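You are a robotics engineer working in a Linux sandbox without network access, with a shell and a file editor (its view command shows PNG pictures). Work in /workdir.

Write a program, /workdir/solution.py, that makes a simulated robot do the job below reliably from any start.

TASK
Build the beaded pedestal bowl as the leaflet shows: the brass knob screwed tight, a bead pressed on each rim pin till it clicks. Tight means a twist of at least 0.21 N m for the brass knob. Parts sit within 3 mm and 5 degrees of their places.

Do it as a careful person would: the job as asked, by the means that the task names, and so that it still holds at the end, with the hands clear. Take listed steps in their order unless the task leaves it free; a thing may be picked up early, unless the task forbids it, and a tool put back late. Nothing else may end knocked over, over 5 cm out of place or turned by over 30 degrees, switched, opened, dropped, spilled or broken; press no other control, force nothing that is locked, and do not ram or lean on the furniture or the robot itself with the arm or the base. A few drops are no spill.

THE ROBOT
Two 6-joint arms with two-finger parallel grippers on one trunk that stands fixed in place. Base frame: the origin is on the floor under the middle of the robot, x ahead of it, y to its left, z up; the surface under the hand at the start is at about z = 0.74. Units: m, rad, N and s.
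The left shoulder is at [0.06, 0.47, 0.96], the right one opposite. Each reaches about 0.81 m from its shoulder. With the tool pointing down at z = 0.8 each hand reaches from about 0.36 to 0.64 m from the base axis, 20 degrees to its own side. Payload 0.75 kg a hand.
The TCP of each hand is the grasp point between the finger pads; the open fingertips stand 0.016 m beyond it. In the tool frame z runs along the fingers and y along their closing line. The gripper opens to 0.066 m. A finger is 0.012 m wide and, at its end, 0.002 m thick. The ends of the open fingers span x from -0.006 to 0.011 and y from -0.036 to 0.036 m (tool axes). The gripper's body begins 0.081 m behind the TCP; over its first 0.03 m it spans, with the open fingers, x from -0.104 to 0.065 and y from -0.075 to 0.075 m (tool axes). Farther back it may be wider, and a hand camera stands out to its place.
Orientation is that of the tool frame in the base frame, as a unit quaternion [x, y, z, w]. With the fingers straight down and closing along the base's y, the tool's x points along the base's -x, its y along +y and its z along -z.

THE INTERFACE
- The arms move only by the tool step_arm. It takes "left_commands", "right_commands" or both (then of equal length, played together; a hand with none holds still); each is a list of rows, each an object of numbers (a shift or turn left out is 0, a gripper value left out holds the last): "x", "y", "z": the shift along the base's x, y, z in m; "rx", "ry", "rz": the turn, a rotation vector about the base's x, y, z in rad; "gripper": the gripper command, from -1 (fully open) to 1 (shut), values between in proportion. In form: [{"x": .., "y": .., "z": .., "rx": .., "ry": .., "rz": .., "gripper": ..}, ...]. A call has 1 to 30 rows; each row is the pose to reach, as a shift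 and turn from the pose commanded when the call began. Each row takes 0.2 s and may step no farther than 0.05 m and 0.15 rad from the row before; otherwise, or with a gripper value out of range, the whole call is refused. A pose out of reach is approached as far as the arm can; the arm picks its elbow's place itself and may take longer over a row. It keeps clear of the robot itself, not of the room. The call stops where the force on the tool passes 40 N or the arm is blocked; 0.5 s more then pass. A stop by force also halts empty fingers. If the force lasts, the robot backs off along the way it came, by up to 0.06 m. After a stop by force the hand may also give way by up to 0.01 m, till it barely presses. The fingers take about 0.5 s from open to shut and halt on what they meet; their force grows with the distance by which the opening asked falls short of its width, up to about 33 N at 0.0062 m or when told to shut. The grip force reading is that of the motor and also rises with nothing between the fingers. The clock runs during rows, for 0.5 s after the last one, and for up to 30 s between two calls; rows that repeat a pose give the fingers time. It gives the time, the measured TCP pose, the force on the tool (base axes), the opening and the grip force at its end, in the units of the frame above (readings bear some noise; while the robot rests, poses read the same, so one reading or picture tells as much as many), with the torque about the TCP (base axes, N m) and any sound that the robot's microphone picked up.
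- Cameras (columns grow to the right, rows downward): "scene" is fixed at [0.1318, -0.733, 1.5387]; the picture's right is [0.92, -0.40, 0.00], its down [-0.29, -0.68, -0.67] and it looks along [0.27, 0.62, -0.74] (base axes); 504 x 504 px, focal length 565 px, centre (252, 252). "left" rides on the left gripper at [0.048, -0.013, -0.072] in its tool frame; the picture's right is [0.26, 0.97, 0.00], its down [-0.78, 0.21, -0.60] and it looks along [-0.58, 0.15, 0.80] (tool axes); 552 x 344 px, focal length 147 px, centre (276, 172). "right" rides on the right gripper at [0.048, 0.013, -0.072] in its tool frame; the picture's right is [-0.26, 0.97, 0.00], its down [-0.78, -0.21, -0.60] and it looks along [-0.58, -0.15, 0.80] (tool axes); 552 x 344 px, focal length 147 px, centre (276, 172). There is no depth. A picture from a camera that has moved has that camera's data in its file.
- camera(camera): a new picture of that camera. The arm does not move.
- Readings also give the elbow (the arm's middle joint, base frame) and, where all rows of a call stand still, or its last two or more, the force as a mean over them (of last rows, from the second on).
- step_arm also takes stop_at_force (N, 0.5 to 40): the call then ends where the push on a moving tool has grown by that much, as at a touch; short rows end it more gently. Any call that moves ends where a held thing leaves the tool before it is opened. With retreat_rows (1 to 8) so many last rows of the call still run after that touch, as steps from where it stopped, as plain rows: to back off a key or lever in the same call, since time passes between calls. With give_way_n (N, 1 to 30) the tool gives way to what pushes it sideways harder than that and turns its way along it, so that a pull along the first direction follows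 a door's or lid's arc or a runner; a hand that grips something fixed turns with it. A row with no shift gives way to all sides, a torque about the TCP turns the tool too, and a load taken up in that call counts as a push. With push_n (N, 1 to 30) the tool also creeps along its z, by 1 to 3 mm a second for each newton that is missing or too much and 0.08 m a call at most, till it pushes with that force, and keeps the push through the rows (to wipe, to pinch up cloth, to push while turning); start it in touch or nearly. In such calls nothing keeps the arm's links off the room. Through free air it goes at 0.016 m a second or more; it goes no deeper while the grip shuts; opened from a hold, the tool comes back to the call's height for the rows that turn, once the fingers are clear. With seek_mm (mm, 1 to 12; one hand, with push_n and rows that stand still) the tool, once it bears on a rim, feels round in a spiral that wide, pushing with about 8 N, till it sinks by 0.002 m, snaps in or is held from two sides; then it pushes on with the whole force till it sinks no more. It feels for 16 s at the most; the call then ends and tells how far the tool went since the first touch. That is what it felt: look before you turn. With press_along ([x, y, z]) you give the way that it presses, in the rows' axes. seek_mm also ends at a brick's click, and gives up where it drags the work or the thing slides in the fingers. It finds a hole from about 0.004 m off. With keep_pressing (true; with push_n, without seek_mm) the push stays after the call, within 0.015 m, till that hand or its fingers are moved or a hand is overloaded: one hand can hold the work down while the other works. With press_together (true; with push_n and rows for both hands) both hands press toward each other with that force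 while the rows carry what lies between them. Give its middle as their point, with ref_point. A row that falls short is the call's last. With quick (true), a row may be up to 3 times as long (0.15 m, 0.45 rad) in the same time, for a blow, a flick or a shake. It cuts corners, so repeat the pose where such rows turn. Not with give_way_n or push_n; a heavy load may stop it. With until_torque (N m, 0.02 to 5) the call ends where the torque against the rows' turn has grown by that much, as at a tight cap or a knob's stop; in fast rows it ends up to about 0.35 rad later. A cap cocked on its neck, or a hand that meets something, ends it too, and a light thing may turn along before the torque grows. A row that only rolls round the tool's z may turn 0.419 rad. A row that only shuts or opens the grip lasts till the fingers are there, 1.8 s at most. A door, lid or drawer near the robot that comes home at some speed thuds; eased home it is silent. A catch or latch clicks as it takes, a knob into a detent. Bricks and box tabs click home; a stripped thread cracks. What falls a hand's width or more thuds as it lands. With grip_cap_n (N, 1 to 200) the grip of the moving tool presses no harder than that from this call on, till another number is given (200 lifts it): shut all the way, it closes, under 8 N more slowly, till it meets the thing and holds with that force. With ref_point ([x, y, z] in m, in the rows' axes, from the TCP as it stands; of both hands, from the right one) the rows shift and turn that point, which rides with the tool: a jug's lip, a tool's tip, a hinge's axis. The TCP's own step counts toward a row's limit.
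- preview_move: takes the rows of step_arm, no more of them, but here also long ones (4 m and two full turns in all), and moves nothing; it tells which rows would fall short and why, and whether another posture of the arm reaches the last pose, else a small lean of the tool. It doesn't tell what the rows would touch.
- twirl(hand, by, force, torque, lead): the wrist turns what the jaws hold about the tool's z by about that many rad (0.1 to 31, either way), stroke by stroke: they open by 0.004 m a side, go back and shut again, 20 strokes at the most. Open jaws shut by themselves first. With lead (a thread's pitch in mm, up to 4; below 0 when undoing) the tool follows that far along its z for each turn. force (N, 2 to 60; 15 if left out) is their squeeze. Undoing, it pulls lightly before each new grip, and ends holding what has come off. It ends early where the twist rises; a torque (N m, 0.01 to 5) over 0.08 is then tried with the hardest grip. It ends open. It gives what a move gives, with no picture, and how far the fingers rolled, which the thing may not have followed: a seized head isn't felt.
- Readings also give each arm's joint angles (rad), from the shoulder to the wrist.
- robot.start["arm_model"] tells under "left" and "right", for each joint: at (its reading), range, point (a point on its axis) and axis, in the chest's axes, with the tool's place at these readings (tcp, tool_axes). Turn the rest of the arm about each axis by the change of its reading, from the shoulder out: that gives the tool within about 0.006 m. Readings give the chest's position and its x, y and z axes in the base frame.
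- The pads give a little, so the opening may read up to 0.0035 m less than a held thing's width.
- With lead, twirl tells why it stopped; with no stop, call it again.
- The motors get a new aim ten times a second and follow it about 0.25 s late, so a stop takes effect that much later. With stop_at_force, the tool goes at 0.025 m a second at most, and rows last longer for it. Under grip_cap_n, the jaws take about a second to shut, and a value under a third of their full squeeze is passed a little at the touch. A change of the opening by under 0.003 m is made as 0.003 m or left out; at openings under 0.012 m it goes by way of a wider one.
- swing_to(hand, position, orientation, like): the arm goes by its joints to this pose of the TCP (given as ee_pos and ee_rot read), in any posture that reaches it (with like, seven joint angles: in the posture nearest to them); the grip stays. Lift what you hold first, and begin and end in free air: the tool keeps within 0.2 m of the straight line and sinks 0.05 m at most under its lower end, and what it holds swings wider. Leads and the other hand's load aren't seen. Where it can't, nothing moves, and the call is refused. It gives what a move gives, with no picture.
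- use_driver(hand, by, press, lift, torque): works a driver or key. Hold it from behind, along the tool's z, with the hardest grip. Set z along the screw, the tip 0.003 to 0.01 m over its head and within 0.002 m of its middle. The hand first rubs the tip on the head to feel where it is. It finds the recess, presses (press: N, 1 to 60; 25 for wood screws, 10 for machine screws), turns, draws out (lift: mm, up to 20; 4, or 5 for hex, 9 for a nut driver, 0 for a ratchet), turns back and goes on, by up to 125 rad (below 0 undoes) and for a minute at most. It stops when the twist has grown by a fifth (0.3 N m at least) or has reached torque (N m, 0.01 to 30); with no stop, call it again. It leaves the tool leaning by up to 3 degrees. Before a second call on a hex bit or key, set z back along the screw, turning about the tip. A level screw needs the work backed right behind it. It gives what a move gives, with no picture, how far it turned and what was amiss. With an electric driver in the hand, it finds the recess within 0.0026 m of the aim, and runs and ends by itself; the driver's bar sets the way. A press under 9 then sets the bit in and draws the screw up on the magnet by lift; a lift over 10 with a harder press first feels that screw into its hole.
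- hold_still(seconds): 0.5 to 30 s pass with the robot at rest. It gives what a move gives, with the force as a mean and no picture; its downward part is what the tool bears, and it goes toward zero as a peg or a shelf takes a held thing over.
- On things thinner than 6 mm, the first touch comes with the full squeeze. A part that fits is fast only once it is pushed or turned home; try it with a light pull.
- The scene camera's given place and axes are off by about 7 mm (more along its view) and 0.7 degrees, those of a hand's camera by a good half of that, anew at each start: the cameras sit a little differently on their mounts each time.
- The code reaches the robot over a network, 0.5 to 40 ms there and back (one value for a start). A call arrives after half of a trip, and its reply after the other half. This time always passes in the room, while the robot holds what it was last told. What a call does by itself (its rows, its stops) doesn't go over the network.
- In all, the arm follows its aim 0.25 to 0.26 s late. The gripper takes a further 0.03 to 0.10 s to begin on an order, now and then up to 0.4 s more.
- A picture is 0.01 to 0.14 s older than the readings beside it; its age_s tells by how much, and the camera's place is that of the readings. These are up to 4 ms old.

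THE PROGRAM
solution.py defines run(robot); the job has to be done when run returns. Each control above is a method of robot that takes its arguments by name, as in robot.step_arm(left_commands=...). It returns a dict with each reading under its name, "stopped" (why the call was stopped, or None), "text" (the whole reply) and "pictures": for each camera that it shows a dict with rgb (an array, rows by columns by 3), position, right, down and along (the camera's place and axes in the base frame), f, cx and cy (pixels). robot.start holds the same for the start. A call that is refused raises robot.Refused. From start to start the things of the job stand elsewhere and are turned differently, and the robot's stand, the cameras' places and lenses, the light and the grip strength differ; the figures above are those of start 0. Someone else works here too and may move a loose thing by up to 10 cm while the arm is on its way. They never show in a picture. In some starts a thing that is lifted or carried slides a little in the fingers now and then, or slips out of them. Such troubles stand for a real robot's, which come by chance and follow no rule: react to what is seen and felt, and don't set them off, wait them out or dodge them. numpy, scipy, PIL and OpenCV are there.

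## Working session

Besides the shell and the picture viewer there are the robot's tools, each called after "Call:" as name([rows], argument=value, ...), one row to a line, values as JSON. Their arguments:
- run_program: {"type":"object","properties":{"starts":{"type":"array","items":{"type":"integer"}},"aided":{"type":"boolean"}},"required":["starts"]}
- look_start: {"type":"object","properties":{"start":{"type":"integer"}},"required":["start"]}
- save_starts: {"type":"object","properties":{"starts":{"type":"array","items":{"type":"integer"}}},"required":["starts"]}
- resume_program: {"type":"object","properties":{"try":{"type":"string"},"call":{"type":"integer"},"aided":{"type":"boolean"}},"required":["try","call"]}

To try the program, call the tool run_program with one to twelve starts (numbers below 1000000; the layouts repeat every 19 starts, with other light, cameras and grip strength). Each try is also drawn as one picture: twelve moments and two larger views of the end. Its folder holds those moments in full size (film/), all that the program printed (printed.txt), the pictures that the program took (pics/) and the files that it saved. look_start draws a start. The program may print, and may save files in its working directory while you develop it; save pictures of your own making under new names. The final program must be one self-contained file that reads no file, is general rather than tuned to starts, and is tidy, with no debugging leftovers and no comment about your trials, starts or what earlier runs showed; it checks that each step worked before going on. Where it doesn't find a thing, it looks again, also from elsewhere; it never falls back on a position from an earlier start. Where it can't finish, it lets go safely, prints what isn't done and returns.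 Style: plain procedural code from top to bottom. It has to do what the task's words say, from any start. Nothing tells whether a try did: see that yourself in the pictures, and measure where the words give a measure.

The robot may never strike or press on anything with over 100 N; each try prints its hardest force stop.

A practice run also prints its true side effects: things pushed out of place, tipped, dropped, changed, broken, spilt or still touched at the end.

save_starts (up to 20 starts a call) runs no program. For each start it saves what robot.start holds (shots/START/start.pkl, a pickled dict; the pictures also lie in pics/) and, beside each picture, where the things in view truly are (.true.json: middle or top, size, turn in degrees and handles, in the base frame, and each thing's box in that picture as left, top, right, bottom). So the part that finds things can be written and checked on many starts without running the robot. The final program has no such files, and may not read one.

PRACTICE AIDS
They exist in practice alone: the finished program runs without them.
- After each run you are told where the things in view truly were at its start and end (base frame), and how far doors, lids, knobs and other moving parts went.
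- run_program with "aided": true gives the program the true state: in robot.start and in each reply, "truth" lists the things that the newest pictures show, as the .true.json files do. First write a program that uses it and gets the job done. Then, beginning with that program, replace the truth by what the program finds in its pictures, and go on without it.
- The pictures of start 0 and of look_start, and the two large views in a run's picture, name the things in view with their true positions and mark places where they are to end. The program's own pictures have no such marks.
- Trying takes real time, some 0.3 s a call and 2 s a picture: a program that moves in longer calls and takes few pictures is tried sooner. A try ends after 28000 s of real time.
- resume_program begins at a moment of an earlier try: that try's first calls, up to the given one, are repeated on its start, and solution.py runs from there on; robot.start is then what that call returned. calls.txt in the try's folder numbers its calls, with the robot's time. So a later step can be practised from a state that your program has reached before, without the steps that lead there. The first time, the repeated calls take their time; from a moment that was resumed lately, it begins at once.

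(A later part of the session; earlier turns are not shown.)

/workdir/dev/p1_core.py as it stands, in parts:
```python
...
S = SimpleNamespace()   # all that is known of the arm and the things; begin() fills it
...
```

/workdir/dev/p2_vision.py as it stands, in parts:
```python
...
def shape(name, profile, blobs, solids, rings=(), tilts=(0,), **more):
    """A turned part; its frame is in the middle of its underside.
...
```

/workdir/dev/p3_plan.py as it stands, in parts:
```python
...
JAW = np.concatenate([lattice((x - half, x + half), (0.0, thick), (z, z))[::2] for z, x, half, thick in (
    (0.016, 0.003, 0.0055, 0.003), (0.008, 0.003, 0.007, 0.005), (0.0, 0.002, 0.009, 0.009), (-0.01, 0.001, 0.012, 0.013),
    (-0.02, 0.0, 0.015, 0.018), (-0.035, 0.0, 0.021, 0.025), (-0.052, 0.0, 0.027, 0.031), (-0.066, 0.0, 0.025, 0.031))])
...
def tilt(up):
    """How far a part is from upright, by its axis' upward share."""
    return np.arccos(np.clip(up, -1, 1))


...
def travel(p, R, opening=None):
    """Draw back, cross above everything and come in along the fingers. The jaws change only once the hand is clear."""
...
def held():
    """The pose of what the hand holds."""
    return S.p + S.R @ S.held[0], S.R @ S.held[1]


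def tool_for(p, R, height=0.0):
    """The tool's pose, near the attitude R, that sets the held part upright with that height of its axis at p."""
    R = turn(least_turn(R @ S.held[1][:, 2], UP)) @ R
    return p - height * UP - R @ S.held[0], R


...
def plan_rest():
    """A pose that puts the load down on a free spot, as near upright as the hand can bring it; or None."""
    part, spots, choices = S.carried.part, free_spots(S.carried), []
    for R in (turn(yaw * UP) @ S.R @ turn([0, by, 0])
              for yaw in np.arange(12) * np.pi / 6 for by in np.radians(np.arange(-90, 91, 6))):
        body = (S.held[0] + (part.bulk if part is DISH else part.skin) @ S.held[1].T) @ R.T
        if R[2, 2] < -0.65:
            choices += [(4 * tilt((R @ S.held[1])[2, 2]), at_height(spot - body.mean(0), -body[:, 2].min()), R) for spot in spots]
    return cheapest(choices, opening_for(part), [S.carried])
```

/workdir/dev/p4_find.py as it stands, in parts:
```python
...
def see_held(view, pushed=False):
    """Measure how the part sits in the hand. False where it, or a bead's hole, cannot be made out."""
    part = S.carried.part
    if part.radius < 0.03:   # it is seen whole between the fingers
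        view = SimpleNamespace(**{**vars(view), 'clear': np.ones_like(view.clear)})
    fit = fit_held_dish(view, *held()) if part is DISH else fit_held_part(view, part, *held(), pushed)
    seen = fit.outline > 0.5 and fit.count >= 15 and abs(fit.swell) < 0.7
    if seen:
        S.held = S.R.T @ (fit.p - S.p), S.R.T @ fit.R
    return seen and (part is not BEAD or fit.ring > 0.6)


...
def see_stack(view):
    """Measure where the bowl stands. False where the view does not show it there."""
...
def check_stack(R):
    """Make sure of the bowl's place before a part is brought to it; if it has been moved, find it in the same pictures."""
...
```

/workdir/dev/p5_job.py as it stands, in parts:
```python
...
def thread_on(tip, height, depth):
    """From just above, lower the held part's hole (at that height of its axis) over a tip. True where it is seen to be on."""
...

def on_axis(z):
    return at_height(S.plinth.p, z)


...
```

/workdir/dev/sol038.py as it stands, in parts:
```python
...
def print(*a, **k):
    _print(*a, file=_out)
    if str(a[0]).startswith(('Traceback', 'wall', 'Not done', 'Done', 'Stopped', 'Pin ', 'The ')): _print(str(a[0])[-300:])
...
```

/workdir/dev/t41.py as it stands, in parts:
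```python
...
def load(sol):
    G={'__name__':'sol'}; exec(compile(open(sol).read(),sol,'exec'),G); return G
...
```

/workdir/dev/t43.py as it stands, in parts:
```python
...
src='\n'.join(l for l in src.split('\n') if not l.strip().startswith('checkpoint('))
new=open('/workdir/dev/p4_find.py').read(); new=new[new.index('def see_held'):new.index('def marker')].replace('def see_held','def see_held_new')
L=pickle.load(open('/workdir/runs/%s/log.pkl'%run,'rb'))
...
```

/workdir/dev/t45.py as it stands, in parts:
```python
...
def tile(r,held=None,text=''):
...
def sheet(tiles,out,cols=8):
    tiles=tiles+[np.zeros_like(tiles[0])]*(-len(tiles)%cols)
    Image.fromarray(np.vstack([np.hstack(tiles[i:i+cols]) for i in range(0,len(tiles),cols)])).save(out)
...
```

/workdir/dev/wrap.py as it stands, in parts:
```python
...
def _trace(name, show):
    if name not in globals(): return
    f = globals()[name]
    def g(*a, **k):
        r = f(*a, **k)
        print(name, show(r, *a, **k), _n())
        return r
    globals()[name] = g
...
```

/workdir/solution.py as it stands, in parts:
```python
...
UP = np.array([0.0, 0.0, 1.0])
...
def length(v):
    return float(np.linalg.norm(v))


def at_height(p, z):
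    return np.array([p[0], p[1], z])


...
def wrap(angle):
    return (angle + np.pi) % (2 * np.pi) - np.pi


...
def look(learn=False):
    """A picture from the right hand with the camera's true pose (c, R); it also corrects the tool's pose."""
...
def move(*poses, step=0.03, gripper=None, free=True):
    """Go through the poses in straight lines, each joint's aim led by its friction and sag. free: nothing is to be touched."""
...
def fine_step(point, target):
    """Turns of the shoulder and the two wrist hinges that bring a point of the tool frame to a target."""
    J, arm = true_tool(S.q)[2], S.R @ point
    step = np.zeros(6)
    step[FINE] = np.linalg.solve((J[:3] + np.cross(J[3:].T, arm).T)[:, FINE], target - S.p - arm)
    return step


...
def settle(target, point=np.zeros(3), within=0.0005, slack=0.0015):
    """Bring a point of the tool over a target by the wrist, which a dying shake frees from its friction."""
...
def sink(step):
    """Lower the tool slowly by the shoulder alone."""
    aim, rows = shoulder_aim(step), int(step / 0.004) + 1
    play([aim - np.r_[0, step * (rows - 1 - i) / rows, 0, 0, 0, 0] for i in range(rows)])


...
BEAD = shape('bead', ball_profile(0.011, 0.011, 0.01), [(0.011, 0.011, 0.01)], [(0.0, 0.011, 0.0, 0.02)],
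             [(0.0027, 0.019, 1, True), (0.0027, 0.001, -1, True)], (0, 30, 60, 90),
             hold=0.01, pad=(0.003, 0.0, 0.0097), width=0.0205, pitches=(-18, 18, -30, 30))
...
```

```bash
cd /workdir && cat dev/p2_vision.py; cat dev/inj_miss.py; cat dev/t45.py; cat dev/final.sh dev/build.sh; cat dev/wrap.py
```

```text
# ---------------------------------------------------------------- seeing the parts

def revolve(profile, n=96):
    a = np.arange(n) * 2 * np.pi / n
    return np.concatenate([np.c_[r * np.cos(a), r * np.sin(a), np.full(n, z)] for r, z in profile])


def ball_profile(r, half_axis, half_height):
    z = half_axis * np.sin(np.linspace(-1, 1, 21) * np.arcsin(half_height / half_axis))
    return np.c_[r * np.sqrt(1 - (z / half_axis) ** 2), z + half_height]


def shape(name, profile, blobs, solids, rings=(), tilts=(0,), **more):
    """A turned part; its frame is in the middle of its underside.

    profile: (radius, height) of its hull; blobs: ellipsoids (radius, half height, height) like its outline;
    solids: tubes (inner and outer radius, from, to) that contain it; tilts: the ways that it may lie, in degrees;
    rings: further edges (radius, height, facing up or down, darker inside).
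    hold: the height where it is gripped; pad: where that lies in the tool's frame; width: the jaws' reading;
    pitches: leans of the tool for a grip; hole: the height of its hole's mouth; seat: its height in the bowl.
    """
    profile = np.array(profile, float)
    bulk = revolve([(r, z) for _, r, low, high in solids for z in (low, high)], 24)
    return SimpleNamespace(name=name, skin=revolve(profile), blobs=blobs, solids=solids, bulk=bulk, rings=rings, tilts=tilts,
                           radius=profile[:, 0].max(), height=profile[:, 1].max(), **more)


RACK = shape('rack', [(0.008, 0.01)], [], [(0.0, 0.009, 0.0, 0.01)], hold=0.0)
PLINTH = shape('plinth', [(0.06, 0.001), (0.06, 0.0175)], [(0.06, 0.001, 0.0175), (0.06, 0.001, 0.001)],
               [(0.0, 0.06, 0.0, 0.018), (0.0, 0.004, 0.018, 0.111)], hold=0.009, seat=0.0)
FOOT = shape('foot', [(0.049, 0.0), (0.049, 0.002), (0.022, 0.052)], [(0.049, 0.001, 0.001), (0.022, 0.001, 0.052)],
             [(0.0, 0.049, 0.0, 0.008), (0.0, 0.042, 0.0, 0.017), (0.0, 0.033, 0.0, 0.028), (0.0, 0.026, 0.0, 0.052)],
             [(0.0037, 0.052, 1, False)],
             hold=0.045, pad=(0.002, 0.0, 0.011), width=0.045, pitches=(0, 15, -15, 30, -30), hole=0.049, seat=0.018)
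COLLAR = shape('collar', ball_profile(0.02, 0.0135, 0.013), [(0.02, 0.0135, 0.013)], [(0.0, 0.02, 0.0, 0.026)],
               [(0.0037, 0.0255, 1, True)],
               hold=0.013, pad=(0.002, 0.0, 0.008), width=0.0378, pitches=(0, 15, -15, 30, -30), hole=0.0, seat=0.07)
DISH = shape('dish', [(0.0851, 0.0518), (0.0848, 0.0564)], [(0.085, 0.002, 0.054), (0.0735, 0.001, 0.056)],
             [(0.0, 0.052, 0.0, 0.005), (0.036, 0.052, 0.005, 0.015), (0.048, 0.068, 0.015, 0.035), (0.062, 0.078, 0.035, 0.05),
              (0.069, 0.086, 0.05, 0.072)],
             [(0.0735, 0.0558, 1, False), (0.0035, 0.0042, 1, False)], hold=0.055, width=0.0066, hole=0.0, seat=0.0955)
KNOB = shape('knob', [(0.014, 0.0), (0.014, 0.015), (0.012, 0.0175), (0.007, 0.0195), (0.001, 0.02)], [(0.0145, 0.0145, 0.009)],
             [(0.0, 0.014, 0.0, 0.02)], [(0.0033, 0.0, -1, True)], (0, 90, 180),
             hold=0.011, pad=(0.002, 0.0, 0.01), width=0.0268, pitches=(0,), hole=0.0, seat=0.1)
BEAD = shape('bead', ball_profile(0.011, 0.011, 0.01), [(0.011, 0.011, 0.01)], [(0.0, 0.011, 0.0, 0.02)],
             [(0.0027, 0.019, 1, True), (0.0027, 0.001, -1, True)], (0, 30, 60, 90),
             hold=0.01, pad=(0.003, 0.0, 0.0097), width=0.0205, pitches=(-18, 18, -30, 30))
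TABLE, ROD_TOP, DISH_FLOOR = -0.006, 0.111, 0.005
PIN_RING, PIN_FOOT, PIN_TOP, PIN_RADIUS, BEAD_SEAT = 0.079, 0.056, 0.071, 0.0022, 0.057
PIN_ANGLES = np.arange(12) * np.pi / 6
FINGER = np.array([(x, y, z) for z, x0, x1, y1 in ((0.017, -0.003, 0.009, 0.003), (-0.03, -0.012, 0.021, 0.026),
                                                    (-0.05, -0.016, 0.028, 0.042), (-0.066, -0.03, 0.03, 0.042),
                                                    (-0.08, -0.06, 0.025, 0.042))
                   for x in (x0, x1) for y in (0.0, y1)])


def project(view, points):
    q = (points - view.c) @ view.R
    return view.f * q[..., :2] / np.maximum(q[..., 2:], 1e-4) + [view.cx, view.cy]


def sample(image, uv):
    uv = np.clip(uv - 0.5, -50, 5000).astype(np.float32)
    return cv2.remap(image, uv[..., 0], uv[..., 1], cv2.INTER_LINEAR)


def blot(mask, view, points, margin):
    hull = cv2.convexHull(np.clip(project(view, points), -3000, 3000).astype(np.float32)).round().astype(np.int32)
    cv2.fillConvexPoly(mask, hull, 0)
    cv2.polylines(mask, [hull], True, 0, 2 * margin + 1)


def prepare(view):
    """Add the picture as numbers, and where it is clear of the fingers."""
    view.image = view.rgb.astype(np.float32)
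    view.clear = np.zeros(view.rgb.shape[:2], np.float32)
    view.clear[2:-2, 2:-2] = 1
    for side in (-1, 1):
        blot(view.clear, view, view.tool[0] + ((FINGER + [0, view.width / 2, 0]) * [1, side, 1]) @ view.tool[1].T, 1)
    return view


def outline(view, part, p, R):
    """Points on the part's silhouette and rings, their outward normals in the picture, and their kind."""
    skin = p + part.skin @ R.T
    uv = project(view, skin)
    a = np.arange(0, 2 * np.pi, np.pi / (108 if part is DISH else 36))
    normal = np.c_[np.cos(a), np.sin(a)]
    index = (uv @ normal.T).argmax(0)
    keep = np.unique(index, return_index=True)[1]
    points, normals, kinds = [skin[index[keep]]], [normal[keep]], [np.zeros(len(keep), int)]
    for r, z, facing, dark in part.rings:
        sight = view.c - p - z * R[:, 2]
        if facing * sight @ R[:, 2] < 0.35 * length(sight):
            continue
        ring = p + revolve([(r, z)], 60 if r > 0.01 else 16) @ R.T
        uv = project(view, ring)
        along = np.roll(uv, 1, 0) - np.roll(uv, -1, 0)
        n = np.c_[along[:, 1], -along[:, 0]] / np.maximum(np.hypot(*along.T), 1e-6)[:, None]
        points.append(ring)
        normals.append(n * np.sign(((uv - uv.mean(0)) * n).sum()))
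        kinds.append(np.full(len(ring), 2 if dark else 1))
    return np.concatenate(points), np.concatenate(normals), np.concatenate(kinds)


def peak(score):
    """Place (in samples, between them) and height of each row's maximum."""
    k = np.clip(score.argmax(1), 1, score.shape[1] - 2)
    a, b, c = (score[np.arange(len(k)), k + i] for i in (-1, 0, 1))
    return k + np.clip(0.5 * (a - c) / np.minimum(a - 2 * b + c, -1e-6), -1, 1), np.where((b >= a) & (b >= c), b, 0)


def edge_offsets(view, uv, normal, kind, reach):
    """How far along its normal the picture's edge lies from each point, and how plain it is (0 to 1)."""
    t = np.arange(-reach - 1, reach + 1.01, 0.5)
    line = uv[:, None] + t[None, :, None] * normal[:, None]
    side = np.c_[-normal[:, 1], normal[:, 0]][:, None] * 0.6
    colour = (sample(view.image, line - side) + sample(view.image, line + side)) / 2
    rise = colour[:, 4:] - colour[:, :-4]
    bright = rise.mean(2)
    strength = abs(bright) + 1.5 * np.linalg.norm(rise - bright[..., None], axis=2)
    strength = np.where(kind[:, None] == 2, np.maximum(bright, 0), strength)
    place, height = peak(strength * (1 - 0.3 * (t[2:-2] / reach) ** 2))
    offset = t[2] + 0.5 * place
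    seen = sample(view.clear, uv[:, None] + (offset[:, None] + [-1.5, 1.5])[..., None] * normal[:, None]).min(1) > 0.99
    return offset, np.clip((height - 5) / 20, 0, 1), seen


def pin_points(p, R, z):
    return p + np.c_[PIN_RING * np.cos(PIN_ANGLES), PIN_RING * np.sin(PIN_ANGLES), np.full(12, z)] @ R.T


def yellowness(view, uv):
    colour = sample(view.image, uv)
    return (colour[..., 0] + colour[..., 1] - 2 * colour[..., 2]) / (colour.sum(2) + 60)


def pin_ends(view, fit):
    """How well the pins near the camera begin and end where a fit of the dish has them."""
    points = np.array([pin_points(fit.p, fit.R, z) for z in (PIN_FOOT - 0.004, PIN_FOOT, PIN_FOOT + 0.002,
                                                             PIN_TOP - 0.002, PIN_TOP, PIN_TOP + 0.004)])
    brass = np.clip((yellowness(view, project(view, points)) - 0.08) / 0.12, 0, 1)
    return np.array([-1, 1, 1, 1, 1, -1]) @ brass @ (np.linalg.norm(points[4] - view.c, axis=1) < 0.1)


def pin_offsets(view, p, R, reach):
    """As edge_offsets, for the pins, which show as yellow stripes on the dark dish."""
    base, top = pin_points(p, R, PIN_FOOT), pin_points(p, R, PIN_TOP)
    out = []
    for k in range(12):
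        a, b = project(view, np.array([base[k], top[k]]))
        if (base[k] - view.c) @ view.R[:, 2] < 0.02:
            continue
        middle = (base[k] + top[k]) / 2
        n = np.array([b[1] - a[1], a[0] - b[0]]) / max(length(b - a), 1e-6)
        across = np.cross(R[:, 2], middle - view.c)
        half = abs((project(view, middle + PIN_RADIUS * across / max(length(across), 1e-9)) - project(view, middle)) @ n)
        t = np.arange(-reach, reach + 0.01, 0.5)
        for share in (0.15, 0.5, 0.85):
            point = base[k] + share * (top[k] - base[k])
            line = project(view, point) + (
                t[None] + (half * np.array([-0.6, 0, 0.6, -1, 1]) + [0, 0, 0, -2, 2])[:, None])[..., None] * n
            yellow = yellowness(view, line)
            place, height = peak((yellow[:3].mean(0) - yellow[3:].max(0))[None])
            seen = sample(view.clear, line).min() > 0.99
            out.append((point, n, t[0] + 0.5 * place[0], np.clip((height[0] - 0.04) / 0.12, 0, 1), seen, 3))
    return [[np.array(column) for column in zip(*out)]] if out else []


def without(view, parts):
    """The view with these (part, p, R) blotted out."""
    view = SimpleNamespace(**{**vars(view), 'clear': view.clear.copy()})
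    for part, p, R in parts:
        blot(view.clear, view, p + part.bulk @ R.T, 2)
    return view


def features(view, part, p, R, reach, beads=()):
    """A part's edge points with normal, offset, plainness, whether in sight, and kind (3: pins and the beads on them)."""
    seats = pin_points(p, R, BEAD_SEAT)[list(beads)]
    bare = without(view, [(BEAD, seat, R) for seat in seats]) if beads else view
    points, normal, kind = outline(view, part, p, R)
    found = [[points, normal, *edge_offsets(bare, project(view, points), normal, kind, reach), kind]]
    if part is DISH:
        found += pin_offsets(bare, p, R, reach)
    for seat in seats:
        columns = [column[::3] for column in features(view, BEAD, seat, R, reach)]
        found.append(columns[:5] + [np.full(len(columns[0]), 3)])
    return [np.concatenate(column) for column in zip(*found)]


def fit_part(views, part, p0, R0, spread, axes=np.eye(3), reaches=(6, 4, 3, 2, 2), beads=()):
    """Fit a part's pose to pictures. spread: how far off its place (3, along the axes) and turn (3) may be.

    Gives the pose, by how many pixels the part looks too large (swell), which share of its outline, rings and pins
    the pictures bear out, and how many points that makes.
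    """
    p, R, swell = p0.copy(), R0.copy(), 0.0
    prior = np.diag(1 / np.r_[spread, 0.4] ** 2)
    prior[:3, :3] = axes @ prior[:3, :3] @ axes.T
    for reach in reaches:
        rows, misses, weights, kinds = [], [], [], []
        for view in views:
            found = features(view, part, p, R, reach, beads)
            seen = found[4] & ((found[0] - view.c) @ view.R[:, 2] > 0.02)
            points, normal, offset, quality, _, kind = (column[seen] for column in found)
            q = (points - view.c) @ view.R
            pull = np.c_[normal, -(normal * q[:, :2]).sum(1) / q[:, 2]] * (view.f / q[:, 2:]) @ view.R.T
            rows.append(np.c_[pull, np.cross(points - p, pull), kind == 0])
            misses.append(offset - swell * (kind == 0))
            weights.append(quality)
            kinds.append(kind)
        J, miss, quality, kind = (np.concatenate(column) for column in (rows, misses, weights, kinds))
        step = np.zeros(7)
        for soft in (reach, reach / 2, max(reach / 4, 0.7), max(reach / 4, 0.7)):
            w = quality / (1 + ((miss - J @ step) / soft) ** 2) ** 2 / 0.7 ** 2
            H = (J * w[:, None]).T @ J + prior
            step = np.linalg.solve(H, J.T @ (w * miss) - prior @ np.r_[gap(p, R, p0, R0), swell])
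        p, R, swell = p + step[:3], turn(step[3:6]) @ R, swell + step[6]
    agree = (abs(miss - J @ step) < 0.9) & (quality > 0.25)
    share = [agree[kind == k].mean() if (kind == k).sum() >= 6 else np.nan for k in range(4)]
    return SimpleNamespace(p=p, R=R, swell=swell, outline=share[0], ring=np.fmax(share[1], share[2]), pins=share[3],
                           count=int(agree.sum()))


def edge_field(view):
    """The picture's edges as vectors of twice their direction, of length up to 1; the grid's lines are left out."""
    if not hasattr(view, 'edges'):
        plain = np.log(cv2.morphologyEx(view.rgb, cv2.MORPH_OPEN, np.ones((3, 3), np.uint8)).astype(np.float32) + 25)
        bright = plain.mean(2, keepdims=True)
        soft = cv2.GaussianBlur(np.concatenate([bright, 2.5 * (plain - bright)], 2), (0, 0), 1.4)
        gx, gy = cv2.Sobel(soft, -1, 1, 0) / 8, cv2.Sobel(soft, -1, 0, 1) / 8
        scale = view.clear / ((gx * gx + gy * gy).sum(2) + 0.02 ** 2)
        view.edges = np.dstack([(gx * gx - gy * gy).sum(2) * scale, 2 * (gx * gy).sum(2) * scale, view.clear])
    return view.edges


def blob_votes(view, centres, radius, half):
    """For ellipsoids at these places: how well edges follow their outlines, and what share of them is in sight."""
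    size = np.float32([radius, radius, half])
    eye = (view.c - centres).astype(np.float32) / size
    far = np.linalg.norm(eye, axis=1, keepdims=True).clip(1.01)
    side = np.cross(UP.astype(np.float32), eye + np.float32(1e-5))
    side /= np.linalg.norm(side, axis=1, keepdims=True)
    rim = np.sqrt(1 - 1 / far ** 2)
    frame = np.stack([side * rim, np.cross(eye / far, side) * rim, eye / far ** 2 - eye], 1) * size @ view.R.astype(np.float32)
    a = np.arange(24) * np.pi / 12
    x, y, z = (frame[..., i] @ np.float32([np.cos(a), np.sin(a), np.ones(24)]) for i in range(3))
    u, v = (np.float32(view.f) * w / np.maximum(z, 1e-3) for w in (x, y))
    du, dv = np.roll(u, 1, 1) - np.roll(u, -1, 1), np.roll(v, 1, 1) - np.roll(v, -1, 1)
    edge = sample(edge_field(view), np.stack([u + np.float32(view.cx), v + np.float32(view.cy)], -1))
    span = du * du + dv * dv + 1e-6
    seen = edge[..., 2] * (z > 0.03) * np.clip(np.sqrt(span) / 4, 0, 1)
    return ((edge[..., 0] * (dv * dv - du * du) - 2 * edge[..., 1] * du * dv) / span * seen).mean(1), seen.mean(1)


def ground(points):
    """The height of the mat or the table under points."""
    return np.where((abs(points[..., :2]) < MAT_HALF).all(-1), 0.0, TABLE)


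def likely_places(views, part, middle, half, lift, most):
    """The places in a rectangle, so far over the ground, where the part's outline shows best in the pictures."""
    step = 0.003
    x, y = (np.arange(m - h, m + h + step, step) for m, h in zip(middle, half))
    places = np.stack(np.meshgrid(x, y, [lift], indexing='ij'), -1).reshape(-1, 3)
    places[:, 2] += ground(places)
    votes, seen = np.zeros(len(places)), np.zeros(len(places))
    for view in views:
        for radius, half_height, height in part.blobs:
            for first in range(0, len(places), 20000):
                rows = slice(first, first + 20000)
                more = blob_votes(view, places[rows] + height * UP, radius, half_height)
                votes[rows], seen[rows] = votes[rows] + more[0], seen[rows] + more[1]
    score, out = votes / (seen + 0.7 * len(part.blobs)), []
    for _ in range(most):
        best = score.argmax()
        out.append((places[best], score[best]))
        score[np.linalg.norm(places - places[best], axis=1) < max(part.radius, 0.012)] = -1
    return out

# ---- development: deliberate misses of pins ----
import os as _os
_rng = np.random.default_rng(int(_os.getcwd().split('start')[-1]))
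_thread = thread_on; _missed = set()
def thread_on(tip, height, depth):
    if S.carried.part is BEAD and len(S.beads) not in _missed:
        _missed.add(len(S.beads)); a = _rng.uniform(0, 2 * np.pi); r = _rng.uniform(0.0018, 0.004)
        print('INJ miss %.1f mm at %.0f' % (r * 1000, np.degrees(a)))
        tip = tip + r * np.array([np.cos(a), np.sin(a), 0.0])
    return _thread(tip, height, depth)
PIN_ORDER = PIN_ORDER[:8]
import sys,pickle,numpy as np,cv2
from PIL import Image
sys.path.insert(0,'dev')
from t41 import load
G=load('dev/final044.txt')
def tile(r,held=None,text=''):
    v=r['view']; k=3
    im=cv2.resize(v.rgb,None,fx=k,fy=k,interpolation=cv2.INTER_CUBIC)
    held=held or r['after']; p,R=r['p']+r['R']@held[0],r['R']@held[1]
    pts,_,kind=G['outline'](v,G['BEAD'],p,R)
    for uv,kk in zip(G['project'](v,pts),kind): cv2.circle(im,tuple((uv*k).round().astype(int).tolist()),1,(255,0,0) if kk else (0,255,255),-1)
    im=im[110:370,130:390].copy()
    cv2.putText(im,'%s %d %s'%(r['run'][-3:],r['i'],text),(3,14),0,0.5,(255,255,0),1)
    return im
def sheet(tiles,out,cols=8):
    tiles=tiles+[np.zeros_like(tiles[0])]*(-len(tiles)%cols)
    Image.fromarray(np.vstack([np.hstack(tiles[i:i+cols]) for i in range(0,len(tiles),cols)])).save(out)
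if __name__=='__main__':
    rec=pickle.load(open('dev/bd/%s.pkl'%sys.argv[1],'rb'))
    sheet([tile(r,text='P' if r['pushed'] else '') for r in rec[int(sys.argv[2]):int(sys.argv[3])]],'/tmp/t45.png')
#!/bin/bash
cd /workdir; cat dev/p[1-5]_*.py | grep -v '^ *checkpoint(' | sed 's/\[:NBEADS\]//' > solution.py; python -m py_compile solution.py; grep -c . solution.py
#!/bin/bash
# build.sh [-i] [extra files]: dev build with wrapper (-i: with injected troubles)
cd /workdir; I=""; if [ "$1" = "-i" ]; then I=dev/inject.py; shift; fi
cat dev/p[1-9]_*.py "$@" dev/wrap.py $I > solution.py; python -m py_compile solution.py


# ---- development wrapper (not part of the final program) ----
import pickle as _pickle, time as _time, traceback as _tb
_inner_run = run
_out = open('trace.txt', 'w', buffering=1); _print = print
def print(*a, **k):
    _print(*a, file=_out)
    if str(a[0]).startswith(('Traceback', 'wall', 'Not done', 'Done', 'Stopped', 'Pin ', 'The ')): _print(str(a[0])[-300:])
class _Spy:
    def __init__(self, robot):
        self._r = robot; self.Refused = robot.Refused; self.start = robot.start
        self.log = [dict(call='start', args={}, reply=self._plain(robot.start))]
    def _plain(self, r):
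        d = {k: v for k, v in r.items() if k != 'pictures'}
        d['pictures'] = {c: dict(p) for c, p in r.get('pictures', {}).items()}
        return d
    def __getattr__(self, name):
        f = getattr(self._r, name)
        def call(**kw):
            try:
                r = f(**kw)
            except self._r.Refused as e:
                self.log.append(dict(call=name, args=kw, refused=str(e))); raise
            self.log.append(dict(call=name, args=kw, reply=self._plain(r)))
            return r
        return call
NBEADS = 12
def run(robot):
    global SPY
    t0 = _time.time()
    SPY = _Spy(robot)
    try:
        _inner_run(SPY)
    except Exception:
        print(_tb.format_exc())
    finally:
        _pickle.dump(SPY.log, open('log.pkl', 'wb')); print('wall %.0f cpu %.0f' % (_time.time() - t0, _time.process_time()))

def checkpoint(name):
    _pickle.dump({k: v for k, v in vars(S).items() if k != 'robot'}, open('state_%s.pkl' % name, 'wb'))
    print('CHECKPOINT', name, 'call', len(SPY.log) - 1 + getattr(S, 'calls0', 0))
def restore(robot, run, name, calls0):
    vars(S).update(_pickle.load(open('/workdir/runs/%s/state_%s.pkl' % (run, name), 'rb')))
    S.robot = robot; S.calls0 = calls0; S.exact = getattr(S, 'exact', True)
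    for t in getattr(S, 'things', []): t.part = globals()[t.part.name.upper()]; t.strayed = getattr(t, 'strayed', False)
    np.set_printoptions(suppress=True, linewidth=200, precision=2)
def say(tag, p=None, R=None):
    r = S.reply
    print(tag, 'p', np.round(S.p * 1000, 1), '' if p is None else 'miss ' + str(np.round(gap(S.p, S.R, p, R) * 1000, 1)), 'w %.1f' % (S.width * 1000), 'F', r['right_force'], 'bend', np.round(S.bend * 1000, 1), r['stopped'] or '', r.get('sound', ''), '#%d' % (len(SPY.log) - 1))
def tell(tag, f):
    print(tag, 'p', np.round(f.p * 1000, 1), 'rot', np.round(np.degrees(turn_of(f.R)), 1), 'swell %.2f out %.2f ring %.2f pins %.2f n %d' % (f.swell, f.outline, f.ring, f.pins, f.count), 'doubt', np.round(f.doubt[:6] * 1000, 1))

np.set_printoptions(suppress=True, linewidth=200, precision=2)
def _n(): return '#%d' % (len(SPY.log) - 1)
def _trace(name, show):
    if name not in globals(): return
    f = globals()[name]
    def g(*a, **k):
        r = f(*a, **k)
        print(name, show(r, *a, **k), _n())
        return r
    globals()[name] = g
_fit = fit_part; _last = [None]
def fit_part(*a, **k):
    _last[0] = _fit(*a, **k); return _last[0]
def _lf():
    f = _last[0]; return 'p %s tilt %s sw %.2f out %.2f ring %.2f pins %.2f n %d' % (np.round(f.p * 1000, 1), np.round(np.degrees(f.R[:2, 2]), 1), f.swell, f.outline, f.ring, f.pins, f.count)
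def _arm(): return 'tcp %s w %.1f F %s %s' % (np.round(S.p * 1000, 1), S.width * 1000, S.reply['right_force'], 'STOP' if S.reply['stopped'] else '')
_trace('confirm', lambda r, item, *a, **k: '%s %s %s' % (item.part.name, r, _lf()))
_trace('see_held', lambda r, *a, **k: 'True held %s tilt %s' % (np.round(S.held[0] * 1000, 1), np.round(np.degrees(held()[1][:2, 2]), 1)) + ' last ' + _lf()[_lf().index('sw'):])
_trace('plan_grip', lambda r, item, *a, **k: '%s %s' % (item.part.name, None if r is None else 'lean %s yaw %.0f' % (np.round(np.degrees(lean_and_yaw(r)[0][:2])), np.degrees(lean_and_yaw(r)[1]))))
_trace('settle', lambda r, t, point=np.zeros(3), *a, **k: 'miss %s step %s %s' % (np.round((S.p + S.R @ point - t) * 1000, 1), np.round(fine_step(point, t)[FINE] * 1000, 1), _arm()))
_trace('thread_on', lambda r, tip, h, *a: '%s hole %s %s' % (r, np.round((held()[0] + h * held()[1][:, 2] - tip) * 1000, 1), _arm()))
_trace('take_stock', lambda r, *a: ' '.join('%s%s' % (t.part.name, np.round(t.p * 1000).astype(int)) for t in S.things if t.part is not RACK))
_trace('search', lambda r, part: [(part.name, np.round(centre(t) * 1000, 1), t.R[:, 2]) for t in loose(part) if t.strayed])
_trace('places_round', lambda r, part, spot: '%s %s -> %s' % (part.name, np.round(spot * 1000), [np.round(p * 1000).astype(int).tolist() for p in r[:5]]))
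_trace('fit_any_way', lambda f, views, part, p: None if f is None else '%d views centre %s axis %s sw %.2f out %.2f ring %.2f pins %.2f n %d' % (len(views), np.round((f.p + part.hold * f.R[:, 2]) * 1000, 1), f.R[:, 2], f.swell, f.outline, f.ring, f.pins, f.count))
_trace('plan_rest', lambda r: None if r is None else 'tcp %s lean %s tilt %.0f' % (np.round(r[0] * 1000), np.round(np.degrees(lean_and_yaw(r[1])[0][:2])), np.degrees(tilt((r[1] @ S.held[1])[2, 2]))))
_trace('fell_into_place', lambda r, item, seat: '%s %s' % (r, np.round(item.p * 1000)))
_trace('slide_down_rod', lambda r, item: '%s %s off %s' % (r, item.part.name, np.round((item.p - on_axis(item.part.seat)) * 1000, 1)))
_trace('let_go', lambda r, *a, **k: _arm())
_trace('tighten', lambda r, felt: '%.2f %s %s' % (r, felt[-14:], _arm()))
_trace('stroke', lambda r, *a, **k: '%s q6 %.2f T %s %s' % (r, S.q[5], S.reply['right_wrist_torque'], _arm()))
_trace('see_stack', lambda r, *a, **k: '%s yaw %.1f %s' % (r, np.degrees(turn_of(_last[0].R)[2]), _lf()))
_trace('press_bead', lambda r, k: 'pin %d t %.0f' % (k, S.reply['time']))
_trace('plan_pin', lambda r, k: 'pin %d lean %s yaw %.0f' % (k, np.round(np.degrees(lean_and_yaw(r)[0][:2])), np.degrees(lean_and_yaw(r)[1])))
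_note = note
def note(reply):
    _note(reply)
    if reply.get('stopped') or 'heard' in reply: print('   !!', reply.get('stopped'), reply.get('heard'), _arm(), _n())
def truth(tag='', names=('plinth', 'dish', 'knob')):
    r = S.robot.camera(camera='scene')
    print('   ', tag, ' | '.join('%s %s y%s t%s' % (t['name'].split()[-1], np.round(np.array(t['centre']) * 1000).astype(int), t['yaw'], t['tilt']) for t in r.get('truth', []) if t['name'].split()[-1] in names))
```

```bash
cd /workdir && (python dev/t46.py 043_start304 043_start205 > /tmp/o1.txt 2>&1; cat /tmp/o1.txt; ls /tmp/t46_*.png)
```

```text
043_start304 60 unseen 0 differ 2 3 s
043_start205 60 unseen 0 differ 1 1 s
3
/tmp/t46_0.png
```

View /tmp/t46_0.png

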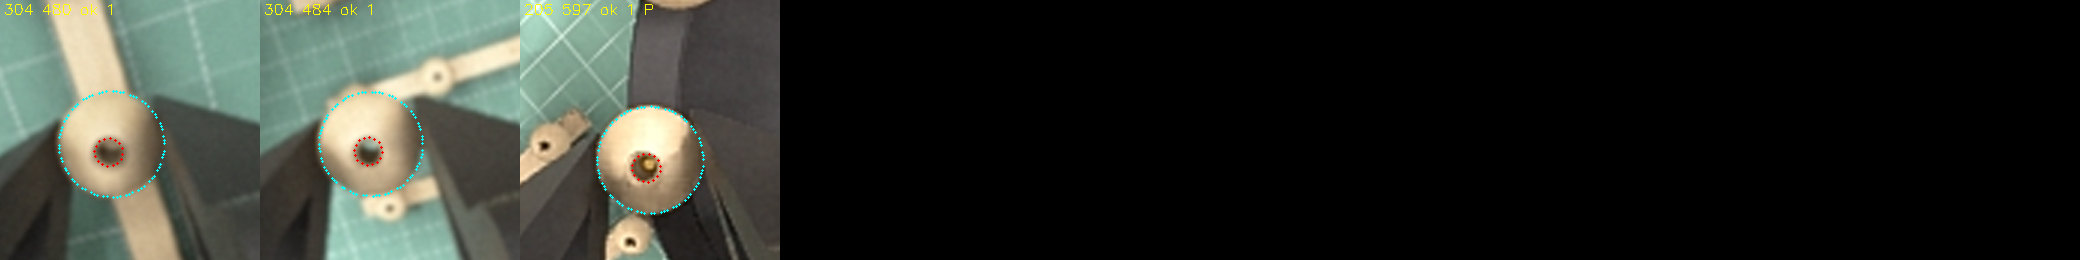

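```bash
cd /workdir && cat > dev/t47.py <<'EOF'
"""looks in thread_on only, with the new see_held (chained)"""
import sys,pickle,time,numpy as np
sys.path.insert(0,'dev')
from types import SimpleNamespace
from t45 import tile,sheet
src=''.join(open('dev/'+f).read() for f in ('p1_core.py','p2_vision.py','p3_plan.py','p4_find.py'))
G={'__name__':'sol'}; exec(compile(src,'sol','exec'),G); S=G['S']; S.carried=SimpleNamespace(part=G['BEAD'])
np.set_printoptions(suppress=True,linewidth=200,precision=1)
tiles=[]
for run in sys.argv[1:]:
    rec=pickle.load(open('dev/bd/%s.pkl'%run,'rb')); first=False
    for r in rec:
        if r['caller']=='grip': S.held=r['before']; first=True
        S.p,S.R=r['p'],r['R']; v=SimpleNamespace(**vars(r['view'])); v.image=v.rgb.astype(np.float32); v.clear=np.ones(v.rgb.shape[:2],np.float32)
        h0=S.held
        ok=G['see_held'](v,pushed=r['pushed'] or r['caller']=='thread_on')
        if r['caller']=='thread_on':
            R=S.R@S.held[1]; c=S.held[0]+0.01*S.held[1][:,2]; c0=h0[0]+0.01*h0[1][:,2]
            up=(S.R@(c-c0))[2]*1000; t=np.degrees(G['tilt'](R[2,2]))
            if run.startswith('043'): print('%.0f/%.1f'%(t,up),end=' ')
            elif first: tiles.append(tile(r,S.held,'%s t%.0f u%.0f'%('ok' if ok else 'NO',t,up)))
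            first=False
    print()
for k in range(0,len(tiles),56): sheet(tiles[k:k+56],'/tmp/t47_%d.png'%(k//56))
print(len(tiles))
EOF
python dev/t47.py 043_start304 043_start205 045_start400 045_start402 045_start403 045_start405 045_start406 045_start407
```

```text
5/0.2 5/1.0 0/-0.0 1/-0.2 3/0.4 3/0.2 3/0.0 3/0.0 1/0.2 1/0.1 3/0.5 2/0.1 
5/0.2 4/0.4 3/0.4 1/-0.1 3/0.2 1/-0.1 1/0.0 3/-0.0 1/0.1 4/2.2 3/0.1 3/0.0 






75
```

View /tmp/t47_0.png

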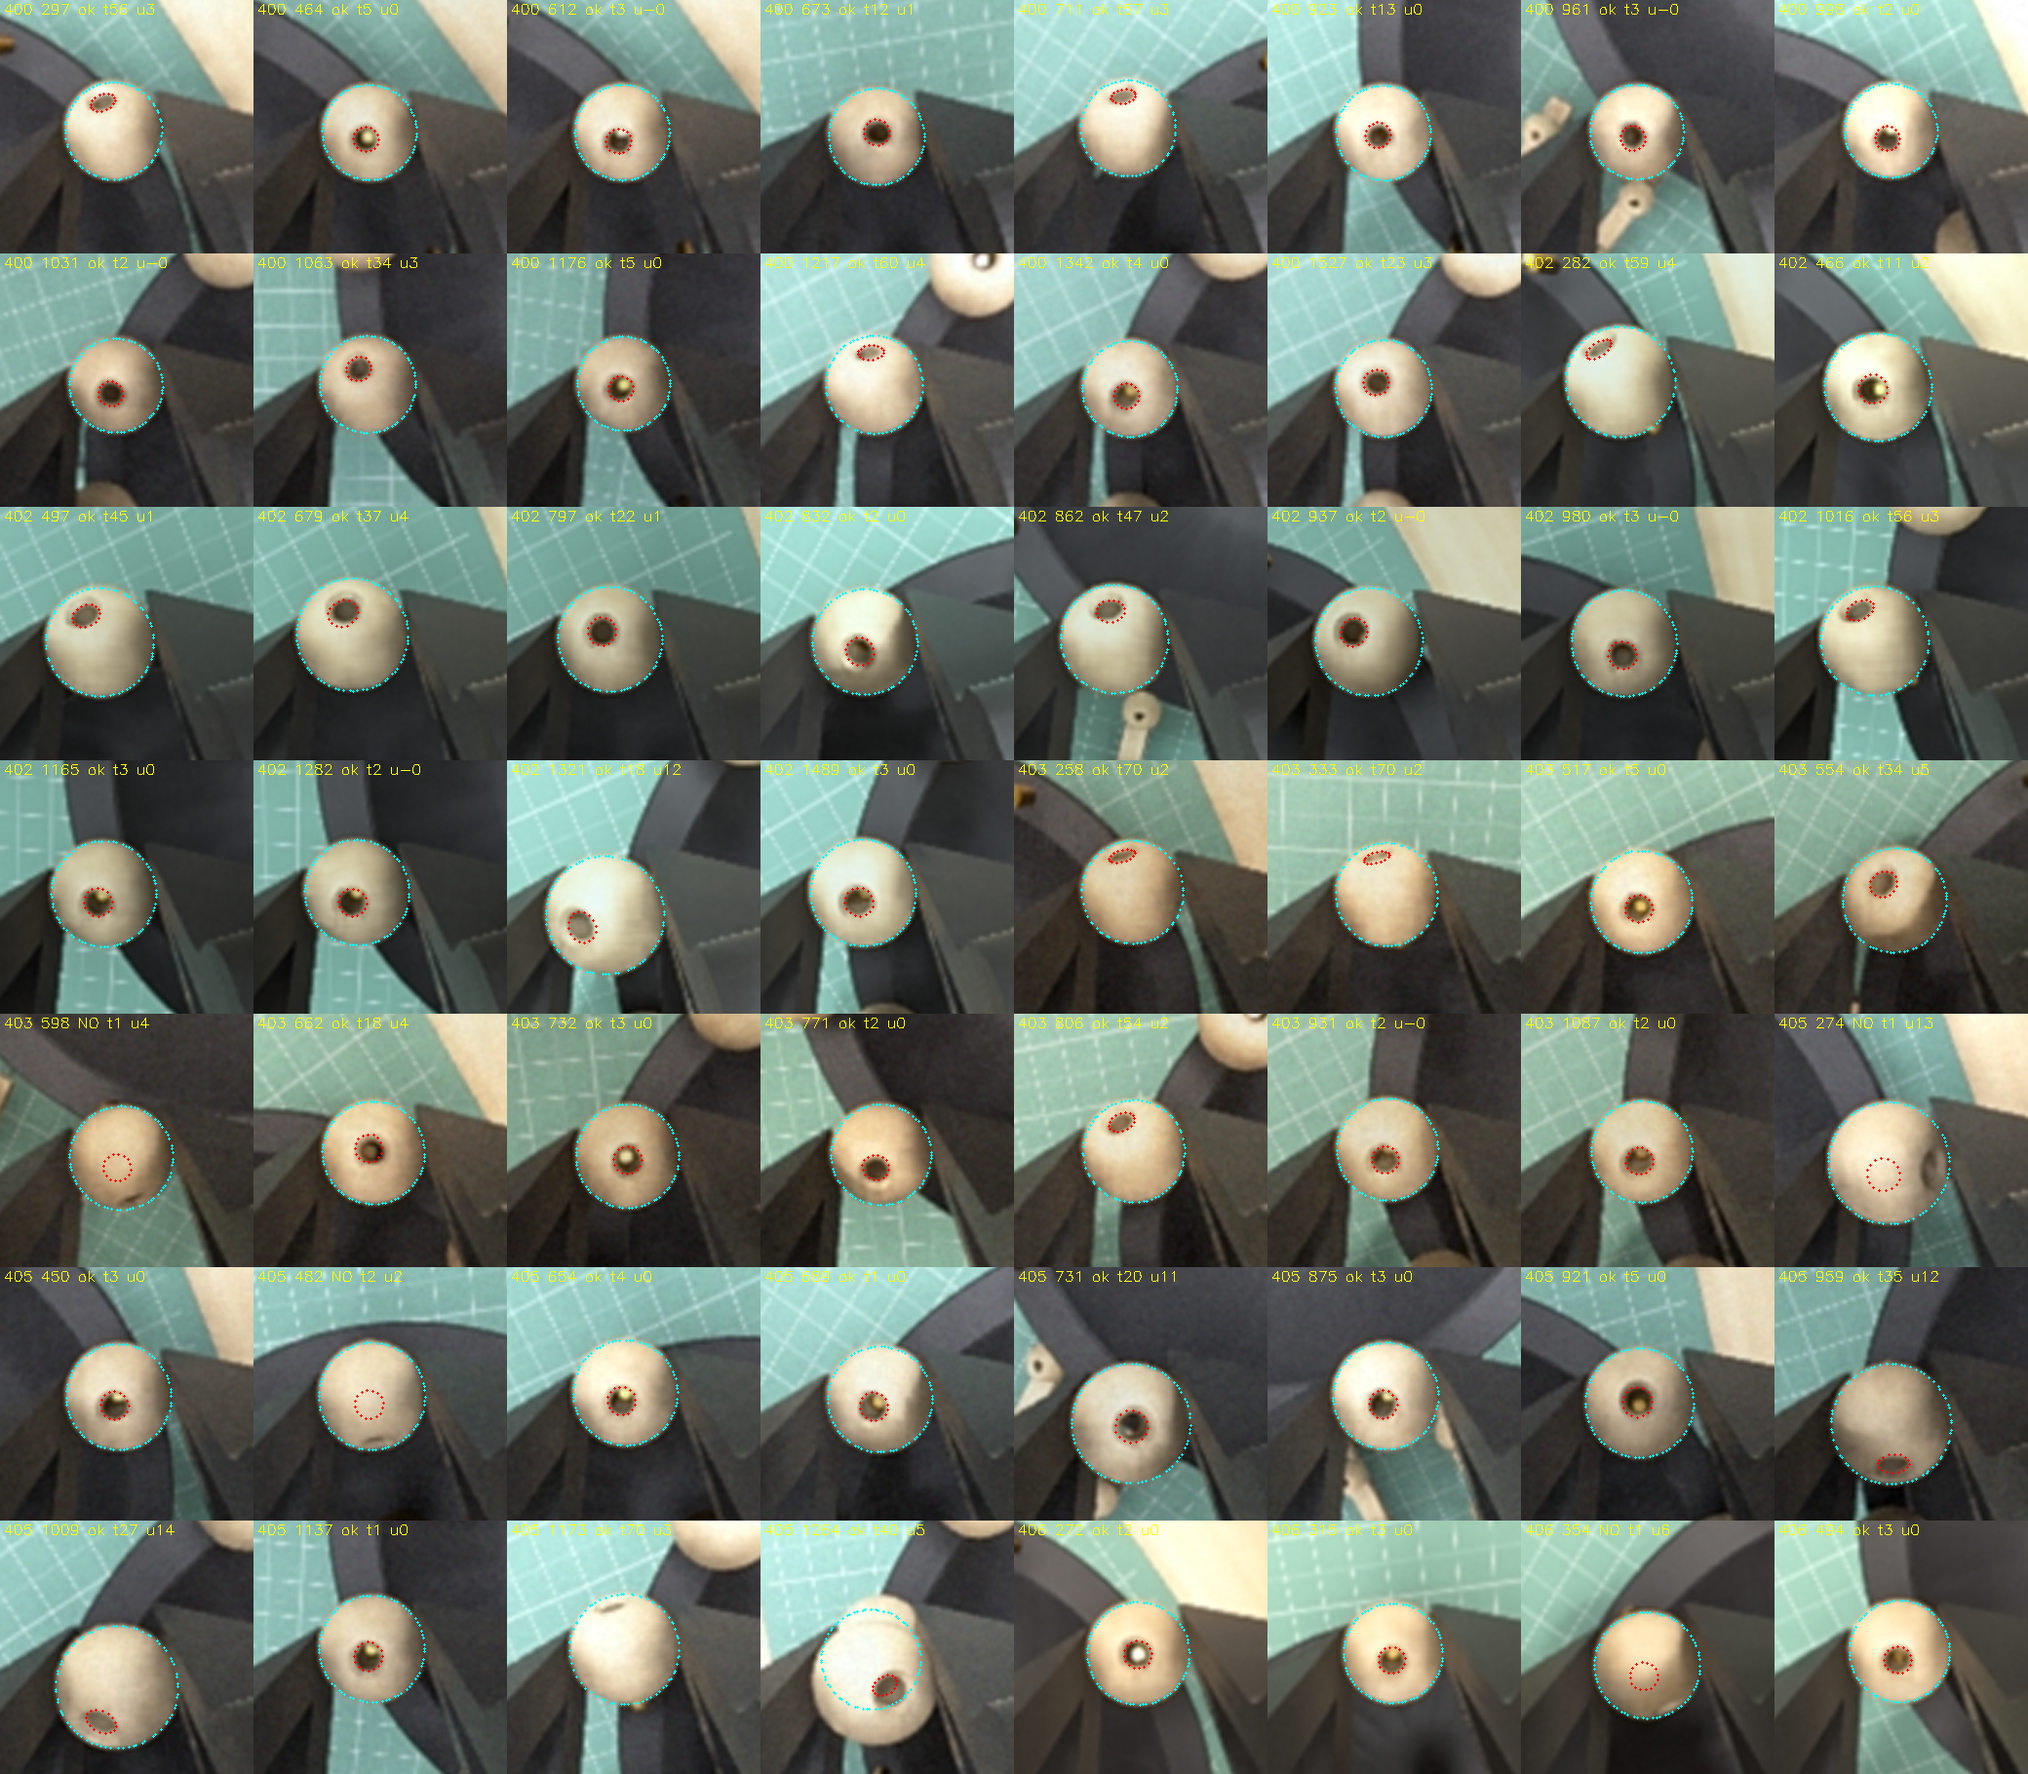

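```bash
cd /workdir && python - <<'EOF'
import re
f='dev/p5_job.py'; s=open(f).read()
old=s[s.index('def thread_on('):s.index('def on_axis(')]
new='''def thread_on(tip, height, depth):
    """From just above, lower the held part's hole (at that height of its axis) over a tip. True where it is seen to be on."""
    hole = S.held[0] + height * S.held[1][:, 2]
    settle(tip, hole, 0.0004, slack=1.0)
    for _ in range(2):
        sink(fine_step(hole, tip - depth * UP)[1])
        if (S.p + S.R @ hole)[2] < tip[2] - 0.55 * depth:
            known = see_held(look(), pushed=True)
            p, R = held()
            off = p + height * R[:, 2] - tip
            return known and tilt(R[2, 2]) < 0.25 and length(off[:2]) < 0.004 and off[2] < -0.35 * depth
    return False


def lower_onto(tip, R, height, depth):
    """Bring the held part's hole down over the rod or a pin; tip() gives its end.

    After a miss, try round about; but give up on a bead that the miss has thrown askew in the fingers.
    """
    place, axes = S.held
    for attempt in range(6):
        aside = 0.0012 * (attempt > 1) * np.array([np.cos(2.4 * attempt), np.sin(2.4 * attempt), 0.0])
        check_stack(R)
        travel(*tool_for(tip() + 0.018 * UP, R))
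        see_held(look())
        move(tool_for(tip() + 0.005 * UP, R, height), step=0.005)
        view = look()
        see_held(view)
        if S.dish:
            see_stack(view)
        if thread_on(tip() + aside, height, depth):
            return True
        move((S.p + (depth + 0.016) * UP, S.R), step=0.01, free=False)
        known = see_held(look(), pushed=True)
        askew = tilt(axes[:, 2] @ S.held[1][:, 2]) > 0.35 or length(S.held[0] - place) > 0.008
        if not known or askew and S.carried.part is BEAD:
            break
    return False


'''
s=s.replace(old,new); open(f,'w').write(s)
f='dev/p4_find.py'; s=open(f).read()
s=s.replace('"""Measure how the part sits in the hand. False where it, or a bead\'s hole, cannot be made out."""','"""Measure how the part sits in the hand. False for a bead whose hole cannot be made out: it may have spun any way."""')
s=s.replace("    return seen and (part is not BEAD or fit.ring > 0.6)","    return part is not BEAD or seen and fit.ring > 0.6")
open(f,'w').write(s)
f='dev/p3_plan.py'; s=open(f).read()
old='''        if R[2, 2] < -0.65:
            choices += [(4 * tilt((R @ S.held[1])[2, 2]), at_height(spot - body.mean(0), -body[:, 2].min()), R) for spot in spots]
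'''
new='''        lowest = min(body[:, 2].min(), (JAW @ R[2]).min() - 0.001)
        if R[2, 2] < -0.65:
            choices += [(4 * tilt((R @ S.held[1])[2, 2]), at_height(spot - body.mean(0), -lowest), R) for spot in spots]
'''
assert old in s
s=s.replace(old,new); open(f,'w').write(s)
f='dev/wrap.py'; s=open(f).read()
s=s.replace("_trace('see_held', lambda r, *a, **k: 'True held %s tilt %s' % (np.round","_trace('see_held', lambda r, *a, **k: '%s held %s tilt %s' % (r, np.round")
open(f,'w').write(s)
EOF
grep -n "part.height\|\.height" dev/p[1-5]_*.py | head; sed -i 's/^PIN_ORDER = PIN_ORDER\[:8\]/PIN_ORDER = PIN_ORDER[:6]/' dev/inj_miss.py
cat dev/p[1-9]_*.py dev/wrap.py dev/inj_miss.py > solution.py && python -m py_compile solution.py && echo ok
```

```text
dev/p3_plan.py:167:    but = [item] + [t for t in S.things if t.part is RACK and centre(item)[2] > 1.7 * RACK.height]
dev/p4_find.py:29:    bead.p, bead.R, bead.placed = bead.p + BEAD.height * bead.R[:, 2], bead.R * [1, -1, -1], False
dev/p4_find.py:35:        lift, most = (RACK.height, 12) if part is BEAD else (0.0, 1)
dev/p4_find.py:105:        views, half, lifts = [without(view, cover) for view in views_round(spot, 0.14)], 0.16, [0.0, RACK.height][:1 + (part is BEAD)]
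ok
```

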